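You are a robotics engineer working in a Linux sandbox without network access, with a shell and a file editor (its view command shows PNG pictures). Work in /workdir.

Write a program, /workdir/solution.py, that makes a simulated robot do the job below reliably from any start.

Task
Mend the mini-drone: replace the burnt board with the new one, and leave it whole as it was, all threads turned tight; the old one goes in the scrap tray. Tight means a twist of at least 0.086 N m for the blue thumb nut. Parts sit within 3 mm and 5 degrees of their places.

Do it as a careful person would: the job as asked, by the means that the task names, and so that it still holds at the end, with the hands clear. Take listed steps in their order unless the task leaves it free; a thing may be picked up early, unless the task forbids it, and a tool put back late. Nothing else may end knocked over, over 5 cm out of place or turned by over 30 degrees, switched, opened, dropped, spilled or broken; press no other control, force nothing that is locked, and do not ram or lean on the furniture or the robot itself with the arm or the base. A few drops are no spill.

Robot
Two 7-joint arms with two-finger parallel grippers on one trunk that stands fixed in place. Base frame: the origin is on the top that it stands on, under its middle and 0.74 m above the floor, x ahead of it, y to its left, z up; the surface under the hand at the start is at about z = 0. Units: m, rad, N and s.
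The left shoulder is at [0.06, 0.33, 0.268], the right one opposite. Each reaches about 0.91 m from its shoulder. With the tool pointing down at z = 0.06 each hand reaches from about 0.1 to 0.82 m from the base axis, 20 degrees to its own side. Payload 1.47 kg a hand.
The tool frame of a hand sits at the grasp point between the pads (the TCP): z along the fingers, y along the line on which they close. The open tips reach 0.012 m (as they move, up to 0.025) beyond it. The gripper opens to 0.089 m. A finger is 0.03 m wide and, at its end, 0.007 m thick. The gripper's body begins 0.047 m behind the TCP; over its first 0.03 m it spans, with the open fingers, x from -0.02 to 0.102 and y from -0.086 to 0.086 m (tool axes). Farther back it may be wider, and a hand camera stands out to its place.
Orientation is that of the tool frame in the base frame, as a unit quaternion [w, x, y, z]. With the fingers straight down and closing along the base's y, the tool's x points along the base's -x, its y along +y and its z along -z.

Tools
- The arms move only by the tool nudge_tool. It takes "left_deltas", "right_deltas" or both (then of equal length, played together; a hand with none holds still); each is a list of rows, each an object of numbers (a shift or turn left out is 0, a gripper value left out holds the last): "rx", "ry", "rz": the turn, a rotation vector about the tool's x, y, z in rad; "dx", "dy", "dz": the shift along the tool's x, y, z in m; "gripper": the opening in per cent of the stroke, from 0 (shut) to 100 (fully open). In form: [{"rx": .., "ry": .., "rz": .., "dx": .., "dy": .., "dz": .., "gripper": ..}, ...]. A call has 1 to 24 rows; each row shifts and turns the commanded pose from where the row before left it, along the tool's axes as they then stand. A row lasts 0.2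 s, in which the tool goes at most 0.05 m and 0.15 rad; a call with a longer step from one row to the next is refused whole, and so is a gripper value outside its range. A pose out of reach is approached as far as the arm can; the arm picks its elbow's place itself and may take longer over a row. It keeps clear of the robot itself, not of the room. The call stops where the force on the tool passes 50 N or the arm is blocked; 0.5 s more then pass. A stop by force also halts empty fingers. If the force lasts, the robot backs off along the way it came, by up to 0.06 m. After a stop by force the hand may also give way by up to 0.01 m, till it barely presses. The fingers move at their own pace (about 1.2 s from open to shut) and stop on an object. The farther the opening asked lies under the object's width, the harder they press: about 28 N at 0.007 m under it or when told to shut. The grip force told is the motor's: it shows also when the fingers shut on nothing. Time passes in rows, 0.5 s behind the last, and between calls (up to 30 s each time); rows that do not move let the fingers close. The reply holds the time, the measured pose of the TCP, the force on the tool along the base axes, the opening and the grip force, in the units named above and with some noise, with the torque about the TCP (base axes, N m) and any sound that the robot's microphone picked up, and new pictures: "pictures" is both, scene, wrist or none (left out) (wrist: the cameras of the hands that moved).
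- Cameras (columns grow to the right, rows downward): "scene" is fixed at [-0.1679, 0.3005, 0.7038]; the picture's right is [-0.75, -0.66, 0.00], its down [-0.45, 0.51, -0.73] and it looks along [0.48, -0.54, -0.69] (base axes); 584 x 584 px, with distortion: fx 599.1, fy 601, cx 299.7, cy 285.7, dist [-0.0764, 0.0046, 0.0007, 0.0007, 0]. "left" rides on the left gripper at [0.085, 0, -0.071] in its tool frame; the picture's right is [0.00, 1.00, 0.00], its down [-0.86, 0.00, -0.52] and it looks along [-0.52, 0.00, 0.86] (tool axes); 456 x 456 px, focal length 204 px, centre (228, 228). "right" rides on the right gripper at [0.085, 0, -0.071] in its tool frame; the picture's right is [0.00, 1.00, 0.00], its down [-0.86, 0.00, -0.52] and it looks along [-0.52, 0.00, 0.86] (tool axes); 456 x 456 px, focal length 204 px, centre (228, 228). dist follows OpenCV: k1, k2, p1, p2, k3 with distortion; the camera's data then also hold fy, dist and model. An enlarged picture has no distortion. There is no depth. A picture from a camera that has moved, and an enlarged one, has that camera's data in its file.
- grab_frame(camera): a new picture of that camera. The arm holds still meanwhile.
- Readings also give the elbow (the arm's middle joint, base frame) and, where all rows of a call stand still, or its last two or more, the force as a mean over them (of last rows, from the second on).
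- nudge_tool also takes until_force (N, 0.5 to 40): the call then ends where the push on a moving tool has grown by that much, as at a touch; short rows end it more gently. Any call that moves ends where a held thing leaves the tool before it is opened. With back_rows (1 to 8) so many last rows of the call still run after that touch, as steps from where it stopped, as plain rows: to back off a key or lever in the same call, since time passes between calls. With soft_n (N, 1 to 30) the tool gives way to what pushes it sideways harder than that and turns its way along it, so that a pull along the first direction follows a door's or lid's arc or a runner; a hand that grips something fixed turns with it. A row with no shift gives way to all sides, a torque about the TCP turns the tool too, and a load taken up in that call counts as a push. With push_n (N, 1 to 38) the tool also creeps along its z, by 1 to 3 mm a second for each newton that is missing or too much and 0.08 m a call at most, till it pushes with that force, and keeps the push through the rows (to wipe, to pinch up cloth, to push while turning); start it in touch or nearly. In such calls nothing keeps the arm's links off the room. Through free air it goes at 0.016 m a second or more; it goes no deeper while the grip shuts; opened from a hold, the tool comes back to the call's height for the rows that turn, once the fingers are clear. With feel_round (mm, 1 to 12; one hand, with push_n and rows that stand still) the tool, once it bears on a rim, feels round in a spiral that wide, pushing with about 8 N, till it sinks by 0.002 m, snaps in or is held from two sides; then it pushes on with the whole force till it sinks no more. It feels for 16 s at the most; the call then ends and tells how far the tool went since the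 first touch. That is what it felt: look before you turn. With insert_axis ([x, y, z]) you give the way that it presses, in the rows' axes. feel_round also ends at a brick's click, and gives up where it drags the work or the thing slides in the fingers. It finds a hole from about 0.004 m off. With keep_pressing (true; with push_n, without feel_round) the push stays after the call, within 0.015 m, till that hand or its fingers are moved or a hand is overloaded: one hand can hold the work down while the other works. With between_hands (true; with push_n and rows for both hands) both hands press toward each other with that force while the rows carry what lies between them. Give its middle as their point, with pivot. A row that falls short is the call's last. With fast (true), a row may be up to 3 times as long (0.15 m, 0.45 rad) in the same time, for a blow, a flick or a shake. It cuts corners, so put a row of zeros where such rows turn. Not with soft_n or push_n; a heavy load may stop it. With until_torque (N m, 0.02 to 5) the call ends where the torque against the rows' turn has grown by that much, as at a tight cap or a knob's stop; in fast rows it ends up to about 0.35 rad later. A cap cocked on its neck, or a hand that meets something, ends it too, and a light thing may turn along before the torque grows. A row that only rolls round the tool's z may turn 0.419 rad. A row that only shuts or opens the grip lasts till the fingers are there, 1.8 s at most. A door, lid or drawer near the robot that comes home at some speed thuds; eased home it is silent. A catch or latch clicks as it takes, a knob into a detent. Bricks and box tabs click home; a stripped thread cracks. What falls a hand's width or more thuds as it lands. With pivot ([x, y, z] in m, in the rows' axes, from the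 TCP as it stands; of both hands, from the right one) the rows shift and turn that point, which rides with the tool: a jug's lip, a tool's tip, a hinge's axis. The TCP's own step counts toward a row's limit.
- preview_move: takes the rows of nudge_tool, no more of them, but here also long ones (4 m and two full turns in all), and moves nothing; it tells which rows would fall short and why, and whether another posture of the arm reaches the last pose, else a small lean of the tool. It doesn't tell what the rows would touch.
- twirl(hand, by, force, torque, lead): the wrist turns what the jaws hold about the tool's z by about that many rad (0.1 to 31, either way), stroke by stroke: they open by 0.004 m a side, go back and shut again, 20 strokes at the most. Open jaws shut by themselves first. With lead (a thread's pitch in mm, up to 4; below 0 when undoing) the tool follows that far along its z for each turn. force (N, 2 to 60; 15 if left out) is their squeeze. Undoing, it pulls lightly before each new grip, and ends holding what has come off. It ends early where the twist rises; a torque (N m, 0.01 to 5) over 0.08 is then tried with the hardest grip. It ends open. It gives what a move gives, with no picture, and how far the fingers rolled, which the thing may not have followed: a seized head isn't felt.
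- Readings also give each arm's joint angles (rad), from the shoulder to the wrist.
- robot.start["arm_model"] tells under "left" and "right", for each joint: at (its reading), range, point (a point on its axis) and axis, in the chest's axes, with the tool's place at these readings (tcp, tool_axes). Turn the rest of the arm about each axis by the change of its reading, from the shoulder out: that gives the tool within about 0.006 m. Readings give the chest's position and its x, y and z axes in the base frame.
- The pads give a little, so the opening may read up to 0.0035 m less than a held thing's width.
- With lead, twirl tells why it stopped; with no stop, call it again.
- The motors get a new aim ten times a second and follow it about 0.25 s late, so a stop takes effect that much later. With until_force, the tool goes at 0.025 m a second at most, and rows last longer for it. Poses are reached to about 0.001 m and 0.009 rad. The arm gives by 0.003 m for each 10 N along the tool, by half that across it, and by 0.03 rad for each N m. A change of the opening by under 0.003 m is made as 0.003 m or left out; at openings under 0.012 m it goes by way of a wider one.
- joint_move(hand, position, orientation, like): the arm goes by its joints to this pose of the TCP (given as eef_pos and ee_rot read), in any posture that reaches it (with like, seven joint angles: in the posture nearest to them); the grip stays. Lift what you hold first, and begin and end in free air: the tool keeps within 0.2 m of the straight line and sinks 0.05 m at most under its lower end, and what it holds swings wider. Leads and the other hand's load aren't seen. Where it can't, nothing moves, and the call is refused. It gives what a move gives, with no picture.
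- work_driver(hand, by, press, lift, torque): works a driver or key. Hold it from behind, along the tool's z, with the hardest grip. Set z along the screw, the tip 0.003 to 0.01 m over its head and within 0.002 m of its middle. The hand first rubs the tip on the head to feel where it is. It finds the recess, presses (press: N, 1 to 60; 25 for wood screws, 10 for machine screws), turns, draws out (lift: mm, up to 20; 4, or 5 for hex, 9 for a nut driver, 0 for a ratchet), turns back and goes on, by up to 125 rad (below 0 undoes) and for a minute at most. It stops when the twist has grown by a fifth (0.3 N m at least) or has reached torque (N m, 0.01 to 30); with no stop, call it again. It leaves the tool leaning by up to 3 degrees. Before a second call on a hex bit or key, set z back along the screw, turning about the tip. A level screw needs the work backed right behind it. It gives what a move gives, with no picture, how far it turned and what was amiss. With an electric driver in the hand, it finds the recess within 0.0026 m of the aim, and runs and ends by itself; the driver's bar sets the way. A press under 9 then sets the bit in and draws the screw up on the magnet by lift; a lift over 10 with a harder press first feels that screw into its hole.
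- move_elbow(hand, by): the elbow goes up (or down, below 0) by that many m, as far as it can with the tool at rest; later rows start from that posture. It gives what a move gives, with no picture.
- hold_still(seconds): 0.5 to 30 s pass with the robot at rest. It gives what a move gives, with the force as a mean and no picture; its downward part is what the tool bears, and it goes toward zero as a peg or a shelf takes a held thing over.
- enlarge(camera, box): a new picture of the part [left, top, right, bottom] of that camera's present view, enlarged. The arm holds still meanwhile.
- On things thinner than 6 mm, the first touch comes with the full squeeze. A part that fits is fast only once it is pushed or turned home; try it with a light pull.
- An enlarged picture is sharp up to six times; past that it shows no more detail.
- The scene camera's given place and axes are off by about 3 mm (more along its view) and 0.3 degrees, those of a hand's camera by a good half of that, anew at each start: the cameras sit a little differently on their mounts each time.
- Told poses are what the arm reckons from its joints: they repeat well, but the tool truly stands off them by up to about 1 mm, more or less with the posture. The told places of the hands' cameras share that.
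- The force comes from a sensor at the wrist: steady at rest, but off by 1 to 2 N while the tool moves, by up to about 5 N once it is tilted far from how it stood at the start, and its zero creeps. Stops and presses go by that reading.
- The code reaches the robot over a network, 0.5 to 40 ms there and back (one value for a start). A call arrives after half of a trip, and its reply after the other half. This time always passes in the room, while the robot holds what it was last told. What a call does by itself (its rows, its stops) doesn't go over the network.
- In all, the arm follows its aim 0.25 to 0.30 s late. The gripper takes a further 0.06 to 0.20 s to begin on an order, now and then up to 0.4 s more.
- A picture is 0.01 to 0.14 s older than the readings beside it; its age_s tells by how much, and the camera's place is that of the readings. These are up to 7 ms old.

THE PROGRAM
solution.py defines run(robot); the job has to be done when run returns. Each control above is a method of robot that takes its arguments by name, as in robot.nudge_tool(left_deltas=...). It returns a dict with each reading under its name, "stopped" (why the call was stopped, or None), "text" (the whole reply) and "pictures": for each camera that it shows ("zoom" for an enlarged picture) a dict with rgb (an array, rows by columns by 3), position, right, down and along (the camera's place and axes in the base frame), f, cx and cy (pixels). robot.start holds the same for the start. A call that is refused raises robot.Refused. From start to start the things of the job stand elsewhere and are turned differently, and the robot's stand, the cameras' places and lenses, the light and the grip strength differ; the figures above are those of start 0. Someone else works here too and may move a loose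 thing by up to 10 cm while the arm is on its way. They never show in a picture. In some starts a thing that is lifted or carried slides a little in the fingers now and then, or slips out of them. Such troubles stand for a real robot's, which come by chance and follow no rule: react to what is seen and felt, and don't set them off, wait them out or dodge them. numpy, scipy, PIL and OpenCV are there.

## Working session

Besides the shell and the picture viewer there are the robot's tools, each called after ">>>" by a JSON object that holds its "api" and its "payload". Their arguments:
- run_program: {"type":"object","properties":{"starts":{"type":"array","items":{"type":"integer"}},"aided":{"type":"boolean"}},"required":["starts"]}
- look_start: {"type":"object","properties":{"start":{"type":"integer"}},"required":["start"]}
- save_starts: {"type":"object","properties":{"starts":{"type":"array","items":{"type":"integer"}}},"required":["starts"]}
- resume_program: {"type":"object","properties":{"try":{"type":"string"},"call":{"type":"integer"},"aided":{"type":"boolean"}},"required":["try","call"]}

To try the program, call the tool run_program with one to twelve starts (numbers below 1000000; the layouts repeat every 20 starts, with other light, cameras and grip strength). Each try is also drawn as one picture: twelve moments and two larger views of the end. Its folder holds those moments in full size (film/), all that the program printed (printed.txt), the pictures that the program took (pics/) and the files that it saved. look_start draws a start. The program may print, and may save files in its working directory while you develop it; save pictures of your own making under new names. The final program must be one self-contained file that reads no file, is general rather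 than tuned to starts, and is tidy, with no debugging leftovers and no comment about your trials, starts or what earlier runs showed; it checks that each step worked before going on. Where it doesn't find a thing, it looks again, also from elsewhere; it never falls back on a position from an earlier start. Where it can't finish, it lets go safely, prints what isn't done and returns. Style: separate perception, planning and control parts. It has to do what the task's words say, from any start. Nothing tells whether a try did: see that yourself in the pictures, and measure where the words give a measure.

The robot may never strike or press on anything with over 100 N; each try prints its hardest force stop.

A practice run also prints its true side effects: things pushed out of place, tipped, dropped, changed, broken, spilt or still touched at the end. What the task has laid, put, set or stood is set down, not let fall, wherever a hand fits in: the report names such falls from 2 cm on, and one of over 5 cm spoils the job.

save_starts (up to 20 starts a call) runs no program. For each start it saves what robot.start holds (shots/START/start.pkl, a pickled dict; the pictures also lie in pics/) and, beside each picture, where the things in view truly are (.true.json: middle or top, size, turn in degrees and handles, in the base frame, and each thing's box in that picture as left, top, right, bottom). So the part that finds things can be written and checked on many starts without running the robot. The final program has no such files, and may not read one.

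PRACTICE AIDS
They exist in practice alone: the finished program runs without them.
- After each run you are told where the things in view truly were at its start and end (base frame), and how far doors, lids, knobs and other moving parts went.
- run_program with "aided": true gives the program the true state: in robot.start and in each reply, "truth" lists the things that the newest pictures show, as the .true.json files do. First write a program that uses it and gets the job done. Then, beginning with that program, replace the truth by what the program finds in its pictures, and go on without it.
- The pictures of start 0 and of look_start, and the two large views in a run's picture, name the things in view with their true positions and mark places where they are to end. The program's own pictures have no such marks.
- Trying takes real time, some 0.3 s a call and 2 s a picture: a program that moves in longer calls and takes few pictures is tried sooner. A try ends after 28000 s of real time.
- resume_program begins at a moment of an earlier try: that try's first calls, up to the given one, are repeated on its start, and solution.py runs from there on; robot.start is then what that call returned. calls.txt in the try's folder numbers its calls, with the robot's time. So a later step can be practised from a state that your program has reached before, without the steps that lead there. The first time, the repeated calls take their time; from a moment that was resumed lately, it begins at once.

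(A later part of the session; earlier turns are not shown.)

```bash
cd /workdir && cat src/50_control.py src/60_job.py
```

```text
# ======================================================================================
# Control
# ======================================================================================

GIVE = 0.0003             # metres that the arm yields along the tool for each newton
ROLL_ROW = 0.41           # the longest row that only rolls
SETTLE = [{}] * 4         # rows in which the arm comes to rest


def quaternion(frame):
    x, y, z, w = map(float, Rotation.from_matrix(frame[:3, :3]).as_quat())
    return [w, x, y, z]


def jaws(opening):
    return {"gripper": float(np.clip(100 * opening / STROKE, 0, 100))}


def rolls(angle, most=ROLL_ROW):
    count = int(abs(angle) / most) + 1
    return [{"rz": float(angle / count)}] * count


class Helper:
    """The right arm. It keeps out of the way, except while it holds the drone down."""

    RESTS = ((pose([0.298, -0.33, 0.87], turn([0, 1.8, 0]) @ turn([0, 0, np.pi])), [0, -0.7, 0, 1.3, 0, 1.2, 0]),
             (tool_pose([0.36, -0.36, 0.58], -0.5), [0, -0.2, 0, 1.2, 0, 2.2, -2.7]))
    AT_WORK = [0.1, -0.3, 0, 2.5, 0.5, 1.3, 0.7]
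    HOVER = 0.12

    def __init__(self, robot):
        self.robot = robot
        self.tool = None                    # its pose on the drone, while it is at work there
        self.height = 0.0
        self.stowed = False

    def swing(self, frame, joints):
        """Move by the joints; tells whether the arm could."""
        try:
            self.robot.joint_move(hand="right", position=frame[:3, 3].tolist(), orientation=quaternion(frame), like=joints)
        except self.robot.Refused:
            return False
        return True

    def sink(self, by, stride, first=(), **options):
        """Go straight down, or up; gives why the move was stopped, if it was."""
        count = int(abs(by) / stride) + 1
        row = dict(zip(("dx", "dy", "dz"), (-self.tool[2, :3] * by / count).tolist()))
        reply = self.robot.nudge_tool(right_deltas=[*first, *[row] * count], **options)
        self.height = reply["right_eef_pos"][2] - self.tool[2, 3]
        return reply["stopped"]

    def hold_down(self, poses):
        """Press on the drone, at the first of the poses that the arm can take."""
        self.stowed = False
        self.tool = next((tool for tool in poses if self.swing(raised(tool, self.HOVER), self.AT_WORK)), None)
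        if self.tool is None:
            raise Setback("the right hand can't reach the drone")
        self.sink(self.HOVER - 0.025, 0.02, first=[jaws(STEADYING_GAP)], until_force=8)
        if not self.sink(self.height + 0.006, 0.0015, until_force=3) or abs(self.height) > 0.005:
            raise Setback("the right hand didn't meet the drone's rim")
        reply = self.robot.nudge_tool(right_deltas=[{}] * 6, push_n=10, keep_pressing=True,
                                      insert_axis=(-self.tool[2, :3]).tolist())
        if reply["right_eef_pos"][2] < self.tool[2, 3] - 0.006:
            raise Setback("the right hand slid off the drone's rim")

    def stow(self):
        """Lift the hand off, and point the arm upward, clear of the left arm's ways."""
        if self.tool is not None:
            self.sink(self.height - self.HOVER, 0.02)
            self.tool = None
        self.stowed = self.stowed or any(self.swing(frame, joints) for frame, joints in self.RESTS)
        if not self.stowed:
            raise Trouble("the right arm can't be moved out of the way")


class Hand:
    """The left arm, its gripper and its camera."""

    def __init__(self, robot):
        self.robot = robot
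        self.mount = np.zeros(6)
        self.load = None                    # the part that it holds,
        self.grip = None                    # that part's pose in the tool frame,
        self.grip_seen = None               # and that pose as the camera last saw it
        self.note(robot.hold_still(seconds=0.5))
        self.lens = View(robot.grab_frame(camera="left")["pictures"]["left"])
        self.lens_place = inverse(self.pose) @ self.lens.told

    def note(self, reply):
        w, x, y, z = reply["left_ee_rot"]
        self.pose = pose(reply["left_eef_pos"], Rotation.from_quat([x, y, z, w]).as_matrix())
        self.width = reply["left_grip_width"]
        self.force = np.array(reply.get("left_mean force", reply["left_ft_force"]), float)
        self.twist = float(np.dot(reply["left_ft_torque"], self.pose[:3, 2]))
        return reply

    def play(self, rows, **options):
        """Run the rows; gives why they were stopped, if they were."""
        for first in range(0, len(rows), 24):
            stopped = self.note(self.robot.nudge_tool(left_deltas=rows[first:first + 24], **options))["stopped"]
            if self.load and self.width < 0.5 * self.load.width:
                name, self.load = self.load.name, None
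                raise Setback(f"the {name} slipped out of the fingers")
            if stopped:
                return stopped
        return None

    def rest(self):
        self.note(self.robot.hold_still(seconds=0.5))

    def rows_in_reach(self, rows):
        """How many of the rows the arm can follow."""
        short = re.search(r"fall short: rows? (\d+)", self.robot.preview_move(left_deltas=rows)["text"])
        return int(short.group(1)) - 1 if short else len(rows)

    def can_reach(self, *poses):
        rows = rows_along(route(self.pose, poses[0]) + list(poses[1:]), stride=0.2, swing=0.7)
        return len(rows) <= 24 and self.rows_in_reach(rows) == len(rows)

    def go(self, goal, exact=False):
        """Move through free air."""
        for attempt in range(3):
            poses = [self.pose, goal] if attempt else route(self.pose, goal)
            stopped = self.play(rows_along(poses, stride=0.025 if self.load else 0.035) + SETTLE)
            miss = np.linalg.norm(self.pose[:3, 3] - goal[:3, 3])
            if stopped or miss > 0.01:
                raise Setback(f"the arm didn't get through: {stopped or 'out of reach'}")
            if not exact or miss < 0.00025:
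                return

    def shift(self, by, stride=0.02):
        self.play(rows_along([self.pose, shifted(self.pose, by)], stride) + [{}])

    def feel(self, by, force=3.0):
        """Move slowly by that much, or till something is touched; tells which."""
        return self.play(rows_along([self.pose, shifted(self.pose, by)], stride=0.0015), until_force=force) is not None

    def open(self, opening):
        self.load = None
        if abs(self.width - opening) > 0.002:
            self.play([jaws(opening)])

    def shut_on(self, part):
        """Close the fingers; tells whether they hold something of the part's width."""
        self.play([jaws(0)])
        return -0.004 < self.width - part.width < 0.0025

    def roll_room(self):
        """How far the tool can roll about its z from here, backward and forward."""
        return [sign * 0.24 * max(0, self.rows_in_reach([{"rz": sign * 0.24}] * 24) - 1) for sign in (-1, 1)]

    def hidden(self):
        """Boxes around the fingers and the load, which the camera can't see through."""
        inner, tip = self.width / 2, tip_reach(self.width)
        boxes = [box((-0.016, 0.016), (side * inner, side * (inner + spread)), heights)
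                 for side in (1, -1) for spread, heights in ((0.012, (-0.02, tip)), (0.045, (-0.05, -0.01)))]
        boxes.append(box((-0.02, 0.035), (-0.09, 0.09), (-0.07, -0.045)))
        if self.load:
            x, y, z = self.load.model.size + 0.002
            boxes.append(carry(self.grip, box((-x / 2, x / 2), (-y / 2, y / 2), (0, z))))
        return [carry(self.pose, corners) for corners in boxes]

    def look_around(self):
        return View(self.robot.grab_frame(camera="left")["pictures"]["left"], self.mount, self.hidden())

    def look_at(self, point, field, masked=True):
        """An enlarged picture that shows about field metres around the point."""
        local = carry(inverse(self.pose @ self.lens_place), point)
        side = self.lens.rgb.shape[0]
        size = int(np.clip(self.lens.focal[0] * field / local[2], side / 6, side))
        left, top = np.clip(self.lens.centre + self.lens.focal * local[:2] / local[2] - size / 2, 0, side - size).astype(int).tolist()
        picture = self.robot.enlarge(camera="left", box=[left, top, left + size, top + size])["pictures"]["zoom"]
        return View(picture, self.mount, self.hidden() if masked else ())


# ======================================================================================
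# The job
# ======================================================================================

HALF_TURN = level([0, 0, 0], np.pi)
SURVEYS = ((([0.30, -0.05, 0.33], 0.5 * np.pi), ([0.33, -0.08, 0.33], np.pi)),
           (([0.20, 0.05, 0.24], 0.75 * np.pi), ([0.40, 0.05, 0.30], 0.5 * np.pi), ([0.34, -0.25, 0.28], 1.25 * np.pi)))


class Part:
    """A part of the drone: how it is held, where it belongs and where it was last seen."""

    def __init__(self, name, model, tip_height=0.0, gap=0.0, entry=0.0, seat=(0, 0, 0), burnt=None, mounted=True):
        self.name, self.model, self.burnt, self.mounted = name, model, burnt, mounted
        self.width = model.size[1]
        self.opening = self.width + gap
        self.tip_height = tip_height        # of the fingertips over its underside
        self.entry = entry                  # height over its seat at which it meets its pins or studs
        self.seat = level(seat, 0)          # in the frame of the drone's plate
        self.quarters = {NUT: np.arange(8) / 2, CANOPY: (0, 2)}.get(model, range(4))
        self.pose = None


class Bench:
    """Keeps track of the things on the table, by looking at them with the hand camera."""

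    def __init__(self, hand):
        self.hand = hand
        self.drone, self.layout = None, None
        self.nuts = [Part(f"{name} nut", NUT, 0.0024, 0.010, 0.008, seat=(x, 0, 0.02))
                     for name, x in (("first", STUD_X), ("second", -STUD_X))]
        self.canopy = Part("canopy", CANOPY, 0.006, 0.013, STUD_HEIGHT)
        self.old_board = Part("burnt board", BOARD, 0.0018, 0.012, burnt=True)
        self.new_board = Part("new board", BOARD, 0.0018, 0.012, 0.014, burnt=False, mounted=False)
        self.plate = Part("drone", BARE_PLATE)
        self.parts = [self.canopy, self.old_board, self.new_board, self.plate, *self.nuts]

    def loose_parts(self, but=None):
        return [part for part in self.parts
                if not part.mounted and part.pose is not None and part is not but and part is not self.hand.load]

    def survey(self, stations=SURVEYS[0]):
        """Wide pictures from above: they renew the layout and the drone's rough place."""
        views = []
        if not self.hand.load:
            self.hand.open(STROKE)
        for place, yaw in stations:
            self.hand.go(tool_pose(place, yaw))
            views.append(self.hand.look_around())
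        where = ~TABLE.near(MAST, 0.12) & ~TABLE.near(RIGHT_SHOULDER, 0.13)
        if self.drone is not None:
            where &= TABLE.near(self.drone[:2, 3], 0.15)
        found = agreed([sightings(TABLE, view, DRONE, 0.0, where) for view in views])
        if not found:
            raise Setback("the drone isn't in view")
        place, yaw = found[0][1][:3, 3], yaw_of(found[0][1])
        before = np.pi if self.drone is None else yaw_of(self.drone)
        self.put_drone(level(place, before + wrap(4 * (yaw - before)) / 4))      # the ducts look alike each quarter turn
        if stations is SURVEYS[0] or self.layout is None:
            self.layout = Layout(views, self.drone)
        return views

    def put_drone(self, frame):
        """Note the drone's place. Its frame keeps pointing the way it did."""
        yaw = yaw_of(frame)
        if np.cos(yaw - (np.pi if self.drone is None else yaw_of(self.drone))) < 0:
            yaw += np.pi
        self.drone = level([*frame[:2, 3], PLATE_Z], yaw)
        for part in self.parts:
            if part.mounted:
                part.pose = self.drone @ part.seat

    def guesses(self, part):
        """Places to look for a part: where it was last seen, then what surveys show."""
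        if part.pose is not None:
            yield part.pose
        for stations in SURVEYS:
            views = self.survey(stations)
            if part.mounted:
                yield part.pose
            else:
                yield from self.candidates(views, part)

    def candidates(self, views, part):
        where = (self.layout.depth < 0.02) & ~TABLE.near(MAST, 0.05)
        for other in self.loose_parts(but=part) + [nut for nut in self.nuts if nut.mounted]:
            if other.model is part.model:
                where &= ~TABLE.near(other.pose[:2, 3], 0.015)
        found = agreed([sightings(TABLE, view, part.model, 0.002, where) for view in views])
        return [frame for _, frame in found[:3]]

    def look_down(self, point, field, yaw=None):
        """Close pictures from above: from two places, or with a load in the hand from one."""
        pairs = lookouts(point, tool_yaw(self.hand.pose) if yaw is None else yaw, self.layout)
        for pair in pairs[:12]:
            stops = pair[:1] if self.hand.load else pair
            if self.hand.can_reach(*stops):
                views = []
                for stop in stops:
                    self.hand.go(stop)
                    views.append(self.hand.look_at(point, field))
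                return views
        return []

    def find(self, part, yaw=None):
        """Measure a part's pose, searching for it if it has gone. Gives the pictures."""
        for guess in self.guesses(part):
            field = 0.13 if part.mounted else part.model.size[0] + 0.05
            views = self.look_down(carry(guess, [0, 0, part.model.size[2] / 2]), field, yaw)
            frame = recognise(views, part, guess, LYING if part.mounted or part.model is NUT else FREE) if views else None
            if frame is not None:
                part.pose = frame
                return views
        raise Setback(f"the {part.name} isn't in view")

    def find_drone(self, yaw=None):
        """Measure the drone's pose by the uppermost part on its plate. Gives the pictures."""
        top = next(part for part in self.parts if part.mounted)
        views = self.find(top, yaw)
        frame = top.pose
        if self.hand.mount.any():
            frame = fit(views, top.model, level([*frame[:2, 3], PLATE_Z], yaw_of(frame)), AT_HEIGHT)[0]
        if top.model is BOARD:
            plate, share = fit(views, PLATE, frame, AT_HEIGHT)
            frame = plate if share > 0.5 else frame
        if top is not self.canopy and top is not self.new_board:
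            top.seat = self.new_board.seat = np.eye(4) if np.cos(yaw_of(frame) - yaw_of(self.drone)) > 0 else HALF_TURN
        self.put_drone(frame)
        return views

    def find_tray(self):
        for stations in (None, *SURVEYS[:1] * 2):
            if stations:
                self.survey(stations)
            rough = self.layout.tray
            views = self.look_down(rough[:3, 3] + [0, 0, 0.02], 0.16) if rough is not None else []
            if views:
                tray, share = fit(views, TRAY, level([*rough[:2, 3], 0], yaw_of(rough)), AT_HEIGHT, reach=8 * MM)
                if share > 0.55:
                    return tray
        raise Setback("the scrap tray isn't in view")

    def calibrate(self):
        """Correct the hand camera's mount from pictures of the canopy all round."""
        hand, canopy = self.hand, self.canopy
        views = self.find_drone()
        middle = carry(canopy.pose, [0, 0, 0.02])
        for swing in (0.5, 0, -0.5):
            stop = tool_pose(middle + [0, 0, 0.075], easy_yaw(middle) + swing * np.pi)
            hand.go(stop)
            views.append(hand.look_at(middle, 0.11))
        frames = [recognise([view], canopy, canopy.pose, LYING) for view in views]
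        if any(frame is None for frame in frames):
            raise Setback("the canopy isn't in every picture")
        place, mount = mount_from(views, frames)
        views[0].correct(mount)
        frame, _ = fit(views, CANOPY, level([*place, PLATE_Z], yaw_of(frames[0])), AT_HEIGHT, with_mount=True)
        if min(support([view], CANOPY, frame) for view in views) < 0.6:
            raise Setback("the pictures of the canopy don't agree")
        hand.mount = views[0].mount
        self.put_drone(frame)

    def check_grip(self):
        """See whether the load has slid in the fingers since the last look; gives by how much."""
        hand, model = self.hand, self.hand.load.model
        guess = hand.pose @ (hand.grip if hand.grip_seen is None else hand.grip_seen)
        view = hand.look_at(carry(guess, [0, 0, 0.006]), model.size[0] + 0.03, masked=False)
        frame, share = fit([view], model, guess, AT_HEIGHT if model is NUT else IN_JAWS, reach=4 * MM)
        if share < 0.45:
            return np.inf
        corners = box(*[(-0.5, 0.5)] * 2, [0.5]) * model.size * (0.1 if model is NUT else 1)
        slid = np.abs(view.project(carry(frame, corners)) - view.project(carry(guess, corners))).mean(0).max()
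        slid *= view.grain_at(frame[:3, 3]) * (hand.grip_seen is not None)
        if slid > 0.25 * MM:
            hand.grip = inverse(hand.pose) @ frame @ inverse(hand.grip_seen) @ hand.grip
        if slid > 0.25 * MM or hand.grip_seen is None:
            hand.grip_seen = inverse(hand.pose) @ frame
        return slid

    def seat_error(self, part):
        """How a part that was put on stands against its place: sideways, in height and in angle."""
        seat = self.drone @ part.seat
        views = self.look_down(carry(seat, [0, 0, part.model.size[2] / 2]), 0.11 if part is self.canopy else 0.09)
        frame = recognise(views, part, part.pose, LYING if part.model is NUT else FREE) if views else None
        if frame is None:
            return np.inf, np.inf, np.inf
        part.pose = frame
        if part is not self.canopy:
            base, share = fit(views, CANOPY if part.model is NUT else PLATE, self.drone, LYING)
            seat = base @ part.seat if share > 0.4 else seat
        error = inverse(seat) @ frame
        return np.hypot(*error[:2, 3]), error[2, 3], 0.0 if part.model is NUT else np.linalg.norm(turn_vector(error))


class Repair:
    """The steps of the job."""

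    def __init__(self, robot):
        self.hand = Hand(robot)
        self.bench = Bench(self.hand)

    def steps(self):
        bench = self.bench
        return ([("look over the table", self.look_over)]
                + [(f"take off the {nut.name}", self.take_off, nut) for nut in bench.nuts]
                + [("take off the canopy", self.take_off, bench.canopy),
                   ("scrap the burnt board", self.scrap, bench.old_board),
                   ("fit the new board", self.put_on, bench.new_board),
                   ("put the canopy back", self.put_on, bench.canopy)]
                + [step for nut in bench.nuts[::-1] for step in ((f"put the {nut.name} back", self.put_on, nut),
                                                                 (f"tighten the {nut.name}", self.tighten, nut))])

    def look_over(self):
        self.bench.survey()
        self.bench.calibrate()

    # ---- taking and laying down

    def first_in_reach(self, poses, what):
        for tool in poses[:15]:
            if self.hand.can_reach(tool @ pose([0, 0, -0.055]), tool):
                return tool
        raise Setback(f"the {what} is out of reach")

    def close_in(self, part):
        """Bring the open fingers around a part."""
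        hand, bench = self.hand, self.bench
        if part.mounted:
            views = bench.find_drone()
            if part.model is NUT:
                part.pose = fit_in_depth(views, NUT, part.pose, LYING)[0]
            options = [plain_grasp(part, part.pose, quarter) for quarter in (part.quarters if part.model is NUT else (0, 2))]
            options = by_cost([(awkwardness(tool, bench.layout), tool) for tool in options])
        else:
            bench.find(part)
            options = grasps(part, bench.layout)
        tool = self.first_in_reach(options, part.name)
        hand.open(part.opening)
        hand.go(tool @ pose([0, 0, -0.055]))
        view = hand.look_at(carry(part.pose, [0, 0, 0.006]), part.model.size[0] + 0.03)
        frame, share = fit([view], part.model, part.pose, AT_HEIGHT * [1, 1, 1, 1, 1, 1e-3 if part.model is NUT else 1])
        if share < 0.5:
            raise Setback(f"the {part.name} isn't where it was")
        tool, part.pose = frame @ inverse(part.pose) @ tool, frame
        hand.go(tool @ pose([0, 0, -0.004 - part.model.size[2] + part.tip_height]), exact=True)
        if hand.feel(tool[:3, 3] - hand.pose[:3, 3]):
            if hand.pose[2, 3] - tool[2, 3] > 0.003:
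                raise Setback(f"the fingers met something by the {part.name}")
            hand.shift([0, 0, 0.001])

    def pick(self, part):
        hand = self.hand
        self.close_in(part)
        grip = held_as(part, hand.pose)
        if not hand.shut_on(part):
            raise Setback(f"the fingers missed the {part.name}")
        if part.model is NUT and part.mounted:
            self.unscrew(part)
        hand.load, hand.grip, hand.grip_seen = part, grip, None
        self.bench.check_grip()
        was_mounted, part.mounted = part.mounted, False
        if was_mounted:
            hand.shift([0, 0, part.entry + 0.005], stride=0.006)
        else:
            hand.shift(-0.04 * hand.pose[:3, 2], stride=0.012)

    def lower(self, tool, above, force=3.0):
        """Lower the load onto its place from that height; gives how far above the place it stopped."""
        hand = self.hand
        hand.go(raised(tool, above), exact=True)
        hand.feel([0, 0, -above - 0.004], force)
        return hand.pose[2, 3] - tool[2, 3]

    def let_go(self):
        hand, part = self.hand, self.hand.load
        part.pose = hand.pose @ hand.grip
        hand.open(part.opening)
        hand.shift(-0.04 * hand.pose[:3, 2])

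    def lay_aside(self, part):
        hand, bench = self.hand, self.bench
        radius = np.linalg.norm(part.model.size[:2]) / 2 + 0.012
        taken = [(other.pose[:2, 3], np.linalg.norm(other.model.size[:2]) / 2 + 0.01) for other in bench.loose_parts()]
        taken.append((bench.drone[:2, 3], 0.125))
        for _ in range(4):
            spot = bench.layout.spot_for(radius, bench.drone[:2, 3], taken)
            tool = self.first_in_reach(set_down_poses(spot, hand.grip, tool_yaw(hand.pose), bench.layout), "free place")
            hand.go(raised(tool, 0.04))
            bench.check_grip()
            tool = level(spot, yaw_of(tool @ hand.grip)) @ inverse(hand.grip)
            if self.lower(tool, 0.012) < 0.004:
                self.let_go()
                part.pose = level([*part.pose[:2, 3], 0], yaw_of(part.pose))
                return
            taken.append((spot, 0.03))
        raise Setback(f"there is no room for the {part.name}")

    def take_off(self, part):
        if part.mounted:
            self.pick(part)
        if self.hand.load:
            self.lay_aside(part)

    def scrap(self, part):
        hand, bench = self.hand, self.bench
        if not hand.load:
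            self.pick(part)
        tray = bench.find_tray()
        bench.check_grip()
        tool = self.first_in_reach(tray_poses(tray, hand.grip, bench.layout), "scrap tray")
        if self.lower(tool, 0.025) > 0.008:
            raise Setback("the burnt board met the tray's rim")
        self.let_go()

    # ---- putting together

    def put_on(self, part):
        hand, bench = self.hand, self.bench
        for _ in range(3):
            if not hand.load:
                self.pick(part)
            if bench.check_grip() < np.inf and hand.grip[2, 2] < -0.99 and abs(hand.grip[1, 1]) > 0.99:
                break
            self.lay_aside(part)
        else:
            raise Setback(f"the {part.name} sits badly in the fingers")

        def seat():
            frame = bench.drone @ part.seat
            if part.model is NUT:
                frame = level(frame[:3, 3], easy_yaw(frame[:3, 3]) - tool_yaw(inverse(hand.grip)))
            return frame @ inverse(hand.grip)

        bench.find_drone(tool_yaw(seat()))
        hand.go(raised(seat(), part.entry + 0.012))
        if bench.check_grip() == np.inf:
            raise Setback(f"the {part.name} has shifted in the fingers")
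        height = self.lower(seat(), part.entry + 0.003)
        if height > (0.006 if part.model is NUT else 0.002):
            hand.shift([0, 0, part.entry + 0.01])
            raise Setback(f"the {part.name} stopped {height / MM:.1f} mm above its seat")
        self.let_go()
        part.mounted = True
        aside, above, askew = bench.seat_error(part)
        if aside > 0.002 or above > (0.006 if part.model is NUT else 0.0015) or askew > np.radians(4):
            part.mounted = False
            raise Setback(f"the {part.name} doesn't sit in its place")

    # ---- threads

    def unscrew(self, nut):
        hand = self.hand
        back, forth = hand.roll_room()
        span, turned = min(forth - back, 5.6), 0.0
        hand.play([jaws(nut.opening)] + rolls(forth))
        while True:
            hand.play([jaws(0), {"dz": 10 * GIVE}] + rolls(-span))
            turned += span
            ease = [{"dz": -10 * GIVE - span * THREAD_LEAD}]
            if turned > 42:
                hand.play(ease)
                return
            hand.play(ease + [jaws(nut.opening)] + rolls(span))

    def tighten(self, nut):
        pass

    def withdraw(self):
        hand = self.hand
        hand.shift([0, 0, max(0.0, CRUISE - hand.pose[2, 3])])


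def run(robot):
    stow_right_arm(robot)
    repair = Repair(robot)
    steps = repair.steps()
    for done, (name, action, *parts) in enumerate(steps):
        for attempt in range(5):
            try:
                action(*parts)
                print("done:", name)
                break
            except Setback as setback:
                print(f"{name}: {setback}")
                repair.withdraw()
        else:
            print("not done:", ", ".join(step[0] for step in steps[done:]))
            return
```

```bash
cd /workdir && cat src/20_fit.py src/30_table.py
```

```text
# ======================================================================================
# Perception: pictures and edge fits
# ======================================================================================

class View:
    """A picture with its camera.

    mount corrects the told camera in its own axes; in_the_way lists the corners of boxes
    (the gripper and its load) that hide part of the picture.
    """

    def __init__(self, picture, mount=np.zeros(6), in_the_way=()):
        self.rgb = np.asarray(picture["rgb"], np.float32)
        axes = np.array([picture["right"], picture["down"], picture["along"]], float).T
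        self.told = pose(picture["position"], Rotation.from_matrix(axes).as_matrix())
        self.focal = np.array([picture["f"], picture.get("fy", picture["f"])])
        self.centre = np.array([picture["cx"], picture["cy"]]) - 0.5
        self.bend = picture.get("dist", (0, 0))[:2]
        self.mixed = cv2.GaussianBlur(self.rgb @ MIXES.T, (0, 0), 1.0)
        self.correct(mount)
        self.open = np.ones(self.rgb.shape[:2], np.uint8)
        for corners in in_the_way:
            cv2.fillConvexPoly(self.open, cv2.convexHull(self.project(corners).clip(-1e4, 1e4).astype(np.int32)), 0)

    def correct(self, mount):
        self.mount = np.array(mount, float)
        self.camera = self.told @ pose(mount[:3], turn(mount[3:]))
        self.eye = self.camera[:3, 3]

    def project(self, points):
        local = (points - self.eye) @ self.camera[:3, :3]
        flat = local[..., :2] / np.maximum(local[..., 2:], 1e-3)
        spread = np.minimum((flat ** 2).sum(-1, keepdims=True), 1.0)
        return flat * (1 + self.bend[0] * spread + self.bend[1] * spread ** 2) * self.focal + self.centre

    def grain_at(self, point):
        """Metres a pixel at that point."""
        return float((point - self.eye) @ self.camera[:3, 2] / self.focal[0])

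    def shows(self, pixels):
        last = np.array(self.rgb.shape[1::-1]) - 1
        cells = np.round(pixels).clip(0, last).astype(int)
        return np.all((pixels > 1) & (pixels < last - 1), axis=-1) & (self.open[cells[..., 1], cells[..., 0]] > 0)


def find_edges(view, model, frame, reach):
    """Look across each model edge, up to reach metres to either side, for the picture's edge.

    Gives the samples in view, their normals in the picture, where along the normal
    the edge lies, and whether one was found.
    """
    points, tangents, mixes = model.edges_from(carry(inverse(frame), view.eye))
    pixels = view.project(carry(frame, points))
    shown = view.shows(pixels)
    points, tangents, mixes, pixels = points[shown], tangents[shown], mixes[shown], pixels[shown]
    if len(points) == 0:
        return points, pixels, np.zeros(0), np.zeros(0, bool)
    along = view.project(carry(frame, points + 1e-4 * tangents)) - pixels
    along /= np.linalg.norm(along, axis=1, keepdims=True) + 1e-12
    outward = np.c_[-along[:, 1], along[:, 0]]
    span = max(2.0, reach / view.grain_at(frame[:3, 3]))
    offsets = np.arange(-np.ceil(span) - 2, np.ceil(span) + 2.1, 0.5)
    grid = (pixels[:, None] + offsets[None, :, None] * outward[:, None]).astype(np.float32)
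    rows = np.arange(len(points))
    profile = cv2.remap(view.mixed, grid[..., 0], grid[..., 1], cv2.INTER_LINEAR,
                        borderMode=cv2.BORDER_REPLICATE)[rows, :, mixes]
    fall, offsets = profile[:, :-4] - profile[:, 4:], offsets[2:-2]
    peak = (fall[:, 1:-1] >= fall[:, :-2]) & (fall[:, 1:-1] > fall[:, 2:])
    best = 1 + np.argmax(peak * fall[:, 1:-1] * np.exp(-0.5 * (offsets[1:-1] / span) ** 2), axis=1)
    before, top, after = fall[rows, best - 1], fall[rows, best], fall[rows, best + 1]
    found = peak[rows, best - 1] & (top > 4)
    for mix in set(mixes):
        found[mixes == mix] &= top[mixes == mix] > 0.2 * np.percentile(top[mixes == mix], 80)
    offset = offsets[best] + 0.25 * (after - before) / np.maximum(2 * top - before - after, 1e-6) * found
    return points, outward, (pixels * outward).sum(1) + offset, found


def edge_misses(view, frame, edges):
    """How far, in metres, the found edges lie from the model's."""
    points, outward, where, _ = edges
    return (where - (view.project(carry(frame, points)) * outward).sum(1)) * view.grain_at(frame[:3, 3])


def support(views, model, frame):
    """The share of the model's edges that the pictures bear out."""
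    hits = []
    for view in views:
        edges = find_edges(view, model, frame, 0.8 * MM)
        near = max(0.25 * MM, 0.7 * view.grain_at(frame[:3, 3]))
        hits.append(edges[3] & (np.abs(edge_misses(view, frame, edges)) < near))
    hits = np.concatenate(hits)
    return hits.sum() / max(len(hits), 30)


# How far a fit may stray from its guess: along the part's x, y and z, and turning about them.
FREE = np.array([0.02, 0.02, 0.01, 0.5, 0.5, 0.5])
LYING = np.array([0.02, 0.02, 0.003, 2e-4, 2e-4, 0.5])
AT_HEIGHT = np.array([0.02, 0.02, 2e-5, 2e-4, 2e-4, 0.5])
IN_JAWS = np.array([0.005, 0.001, 0.005, 0.002, 0.2, 0.01])
MOUNT_SLACK = np.array([0.002, 0.002, 0.002, 0.003, 0.003, 0.003])


def fit(views, model, guess, slack=FREE, reach=2.5 * MM, with_mount=False):
    """Move the model from its guess till its edges lie on those in the pictures.

    With with_mount the hand camera's mount is corrected too. Gives the pose and its support.
    """
    def apply(values):
        if with_mount:
            for view in views:
                view.correct(values[6:])
        return guess @ pose(values[:3], turn(values[3:6]))

    def misses(values):
        frame = apply(values)
        return np.concatenate([edge_misses(view, frame, found)[found[3]] for view, found in zip(views, edges)])

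    values = np.r_[np.zeros(6), views[0].mount] if with_mount else np.zeros(6)
    slack = np.r_[slack, MOUNT_SLACK] if with_mount else slack
    for span in np.geomspace(reach, 0.5 * MM, 7):
        edges = [find_edges(view, model, apply(values), span) for view in views]
        if sum(found[3].sum() for found in edges) < 12:
            return apply(values), 0.0
        for _ in range(3):
            miss = misses(values)
            slope = np.array([misses(values + step) - miss for step in 1e-6 * np.eye(len(values))]).T / 1e-6
            weight = 1 / (1 + (miss / (0.3 * span)) ** 2) ** 2 / (0.6 * span) ** 2
            values = values - np.linalg.solve(slope.T @ (weight[:, None] * slope) + np.diag(slack ** -2.0),
                                              slope.T @ (weight * miss) + values / slack ** 2)
    frame = apply(values)
    return frame, support(views, model, frame)


# ======================================================================================
# Perception: the table from above
# ======================================================================================

class Grid:
    """Square cells on a level plane; columns run along the base's x and rows along its y."""

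    def __init__(self, x0, x1, y0, y1, grain):
        self.corner, self.grain = np.array([x0, y0]), grain
        self.x, self.y = np.meshgrid(np.arange(x0, x1, grain), np.arange(y0, y1, grain))

    def place(self, cell):
        return self.corner + np.asarray(cell) * self.grain

    def read(self, layer, points):
        cells = np.round((np.asarray(points)[..., :2] - self.corner) / self.grain).astype(int)
        return layer[cells[..., 1].clip(0, layer.shape[0] - 1), cells[..., 0].clip(0, layer.shape[1] - 1)]

    def near(self, point, radius):
        return np.hypot(self.x - point[0], self.y - point[1]) < radius

    def under(self, frame, half_x, half_y):
        along, dx, dy = heading(yaw_of(frame)), self.x - frame[0, 3], self.y - frame[1, 3]
        return (np.abs(dx * along[0] + dy * along[1]) < half_x) & (np.abs(dy * along[0] - dx * along[1]) < half_y)

    def brush(self, width):
        return cv2.getStructuringElement(cv2.MORPH_ELLIPSE, (2 * round(width / self.grain / 2) + 1,) * 2)

    def depth_in(self, mask):
        return cv2.distanceTransform(mask.astype(np.uint8), cv2.DIST_L2, 5) * self.grain

    def flatten(self, view, z):
        """The picture laid onto the plane at height z, and the cells that it shows."""
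        pixels = view.project(np.stack([self.x, self.y, np.full_like(self.x, z)], -1)).astype(np.float32)
        shrink = self.grain / view.grain_at(np.array([self.x.mean(), self.y.mean(), z]))
        rgb = cv2.GaussianBlur(view.rgb, (0, 0), 0.4 * shrink) if shrink > 1.5 else view.rgb
        rgb = cv2.remap(rgb, pixels[..., 0], pixels[..., 1], cv2.INTER_LINEAR, borderMode=cv2.BORDER_REPLICATE)
        return rgb, view.shows(pixels)


TABLE = Grid(0.0, 0.58, -0.50, 0.28, 1.5 * MM)


def patch(point, half, grain=0.6 * MM):
    return Grid(point[0] - half, point[0] + half, point[1] - half, point[1] + half, grain)


def coloured(rgb, name):
    red, green, blue = np.moveaxis(rgb + 3, -1, 0)
    if name == "teal":
        return (green > 1.7 * red) & (blue > 0.75 * green) & (blue < 1.3 * green) & (green > 30)
    if name == "blue":
        return (blue > 1.45 * green) & (blue > 2 * red) & (blue > 45)
    if name == "green":
        return (green > 1.35 * red) & (green > 1.15 * blue) & (green > 20)
    if name == "red":
        return (red > 1.9 * green) & (blue < 1.25 * green) & (red > 40)
    if name == "pink":
        return (red > 1.25 * green) & (red < 2.1 * green) & (blue > 1.03 * green) & (green > 45)
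    return (red > 1.5 * green) & (green > 1.25 * blue) & (red > 28)         # scorched brown


def blobs(grid, view, z, colour, least, most, gaps=0.005):
    """Patches of that colour and area on the plane z, as level poses with x along their length."""
    rgb, shown = grid.flatten(view, z)
    mask = (coloured(cv2.GaussianBlur(rgb, (0, 0), 0.7), colour) & shown).astype(np.uint8)
    mask = cv2.morphologyEx(mask, cv2.MORPH_CLOSE, grid.brush(gaps))
    found = []
    for outline in cv2.findContours(mask, cv2.RETR_EXTERNAL, cv2.CHAIN_APPROX_NONE)[0]:
        area = (cv2.contourArea(cv2.convexHull(outline)) + len(outline) / 2) * grid.grain ** 2
        if least < area < most:
            middle, (wide, high), angle = cv2.minAreaRect(outline)
            score = 1 - abs(np.log(area / np.sqrt(least * most))) / np.log(most / least)
            found.append((score, level([*grid.place(middle), z], np.radians(angle + 90 * (high > wide)))))
    return sorted(found, key=lambda item: -item[0])


def likenesses(grid, view, z, model, where, step, count, full_turn=2 * np.pi):
    """The places on the plane z that look most like the model's painting, with their scores."""
    rgb, shown = grid.flatten(view, z)
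    best, best_yaw = np.full(shown.shape, -1.0), np.zeros(shown.shape)
    for yaw in np.arange(0, full_turn - 1e-6, step):
        painting, mask = model.picture(yaw, grid.grain)
        mean = (painting * mask[..., None]).sum((0, 1)) / mask.sum()
        pattern = (painting - mean) * mask[..., None]
        agree = sum(cv2.filter2D(rgb[..., c], -1, pattern[..., c]) for c in range(3))
        spread = cv2.filter2D((rgb ** 2).sum(-1), -1, mask) - (cv2.filter2D(rgb, -1, mask) ** 2).sum(-1) / mask.sum()
        score = agree / np.sqrt((pattern ** 2).sum() * (np.maximum(spread, 0) + 150 * mask.sum()))
        best_yaw[score > best] = yaw
        best = np.maximum(best, score)
    best[~(shown & where)] = -1
    found = []
    for _ in range(count):
        row, column = np.unravel_index(np.argmax(best), best.shape)
        place = grid.place((column, row))
        found.append((best[row, column], level([*place, z], best_yaw[row, column])))
        best[grid.near(place, 0.6 * model.size[0])] = -1
    return found


def sightings(grid, view, model, z, where=True):
    """Where a part that stands at height z may be, best first, as (score, pose)."""
    coarse = grid.grain > 1 * MM
    if model is CANOPY:
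        found = blobs(grid, view, z + 0.01, "teal", 0.0022, 0.0075)
    elif model is NUT:
        found = blobs(grid, view, z + 0.007, "blue", 0.00009, 0.0006, gaps=0.003)
    elif model is DRONE:
        found = likenesses(grid, view, z + 0.028, model, where, np.radians(7.5), 2, np.pi)
    elif model is BOARD:
        found = likenesses(grid, view, z + 0.007, model, where, np.radians(15 if coarse else 10), 4 if coarse else 2)
        if coarse:
            found += blobs(grid, view, z + 0.005, "green", 0.00025, 0.0025, gaps=0.015)
    else:
        found = likenesses(grid, view, z, model, where, np.radians(6), 1)
    where = np.broadcast_to(where, grid.x.shape)
    return [(score, level([*frame[:2, 3], z], yaw_of(frame))) for score, frame in found
            if score > 0.3 and grid.read(where, frame[:2, 3])]


def agreed(per_view, gap=0.02):
    """Sightings of several views merged; those that several views share come first."""
    merged = []
    for score, frame in sorted(sum(per_view, []), key=lambda item: -item[0]):
        same = [item for item in merged if flat_gap(item[1][:2, 3], frame[:2, 3]) < gap]
        if same:
            same[0][0] += score
        else:
            merged.append([score, frame])
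    return sorted(merged, key=lambda item: -item[0])


def regions_with(mask, seeds):
    """The connected regions of the mask that hold any of the seed cells."""
    labels = cv2.connectedComponents(mask.astype(np.uint8))[1]
    return mask & np.isin(labels, labels[seeds & mask])


def bare_table(views, drone):
    """The cells that show plain table in every view that has them; blank paper farther off is left out."""
    seen, taken = np.zeros((2,) + TABLE.x.shape, bool)
    for view in views:
        rgb, shown = TABLE.flatten(view, 0.0)
        rgb = cv2.GaussianBlur(rgb, (0, 0), 0.8) + 5
        light = rgb.mean(-1)
        tint = rgb / light[..., None]
        middle = shown & (TABLE.x < 0.4)
        if middle.sum() < 1000:
            continue
        stained = np.abs(tint - np.median(tint[middle], axis=0)).max(-1) > 0.11
        dark = light < 0.45 * np.median(light[middle])
        marked = np.abs(light / cv2.GaussianBlur(light, (0, 0), 2.5) - 1) > 0.055
        seen |= shown
        taken |= shown & (stained | dark | marked)
    taken = cv2.morphologyEx(taken.astype(np.uint8), cv2.MORPH_CLOSE, TABLE.brush(0.02))
    count, labels, stats, _ = cv2.connectedComponentsWithStats(taken)
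    specks = stats[:, cv2.CC_STAT_AREA] * TABLE.grain ** 2 < 3e-5
    plain = (seen & ((taken == 0) | specks[labels])).astype(np.uint8)
    plain[[0, -1]] = plain[:, [0, -1]] = 0
    return regions_with(cv2.morphologyEx(plain, cv2.MORPH_OPEN, TABLE.brush(0.02)) > 0, TABLE.x < drone[0, 3] + 0.1)


def scorched_area(view, board):
    """Square metres of brown burn marks on a board."""
    grid = patch(board[:2, 3], 0.02, 0.3 * MM)
    rgb, shown = grid.flatten(view, board[2, 3] + 0.007)
    brown = coloured(cv2.GaussianBlur(rgb, (0, 0), 1.0), "brown") & shown & grid.under(board, 0.013, 0.015)
    return cv2.morphologyEx(brown.astype(np.uint8), cv2.MORPH_OPEN, grid.brush(1.2 * MM)).sum() * grid.grain ** 2


def recognise(views, part, guess, slack):
    """The part's pose in close pictures of the place where it was guessed to be, or None."""
    model = part.model
    reach = 0.02 if model is NUT and part.mounted else 0.035 + 0.6 * model.size[0]
    seen = sightings(patch(guess[:2, 3], reach), views[0], model, guess[2, 3])
    for _, start in sorted(seen, key=lambda item: flat_gap(item[1][:2, 3], guess[:2, 3]) - 0.1 * item[0]):
        if model is NUT or model is CANOPY and np.cos(yaw_of(start) - yaw_of(guess)) < 0:
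            start = level(start[:3, 3], yaw_of(guess) if model is NUT else yaw_of(start) + np.pi)
        frame, share = fit_in_depth(views, model, fit(views[:1], model, start, AT_HEIGHT)[0], slack)
        if share > 0.55 and (part.burnt is None or part.burnt == (scorched_area(views[0], frame) > 2e-5)):
            return frame
    return None


def mount_from(views, frames):
    """The part's true place and the shift of the camera that explain where views at several yaws saw it."""
    yaws = [turn([0, 0, yaw_of(view.told)]) for view in views]
    terms = np.vstack([np.c_[np.eye(2), -yaw[:2, :2]] for yaw in yaws])
    x, y, across, along = np.linalg.lstsq(terms, np.ravel([frame[:2, 3] for frame in frames]), rcond=None)[0]
    return np.array([x, y]), np.r_[views[0].told[:3, :3].T @ yaws[0] @ [across, along, 0], 0, 0, 0]


def fit_in_depth(views, model, start, slack):
    """Fit a part whose height and tilt are open, from starts along the first camera's line of sight."""
    sight = views[0].eye - start[:3, 3]
    tilts = [(0, 0)] + [(0.3 * x, 0.3 * y) for x, y in rectangle(-0.7, 0.7, -0.7, 0.7) if slack is FREE and model is BOARD]
    best = start, 0.0
    for (about_x, about_y), rise in itertools.product(tilts, (0, 0.006, -0.006)):
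        guess = shifted(start, sight * rise / sight[2]) @ pose(axes=turn([about_x, about_y, 0]))
        best = max(best, fit(views, model, guess, slack), key=lambda item: item[1])
        if not 0.12 < best[1] < 0.72:
            break
    frame, share = best
    return (frame, share) if tilt_of(frame) > 0.05 else (level(frame[:3, 3], yaw_of(frame)), share)
```

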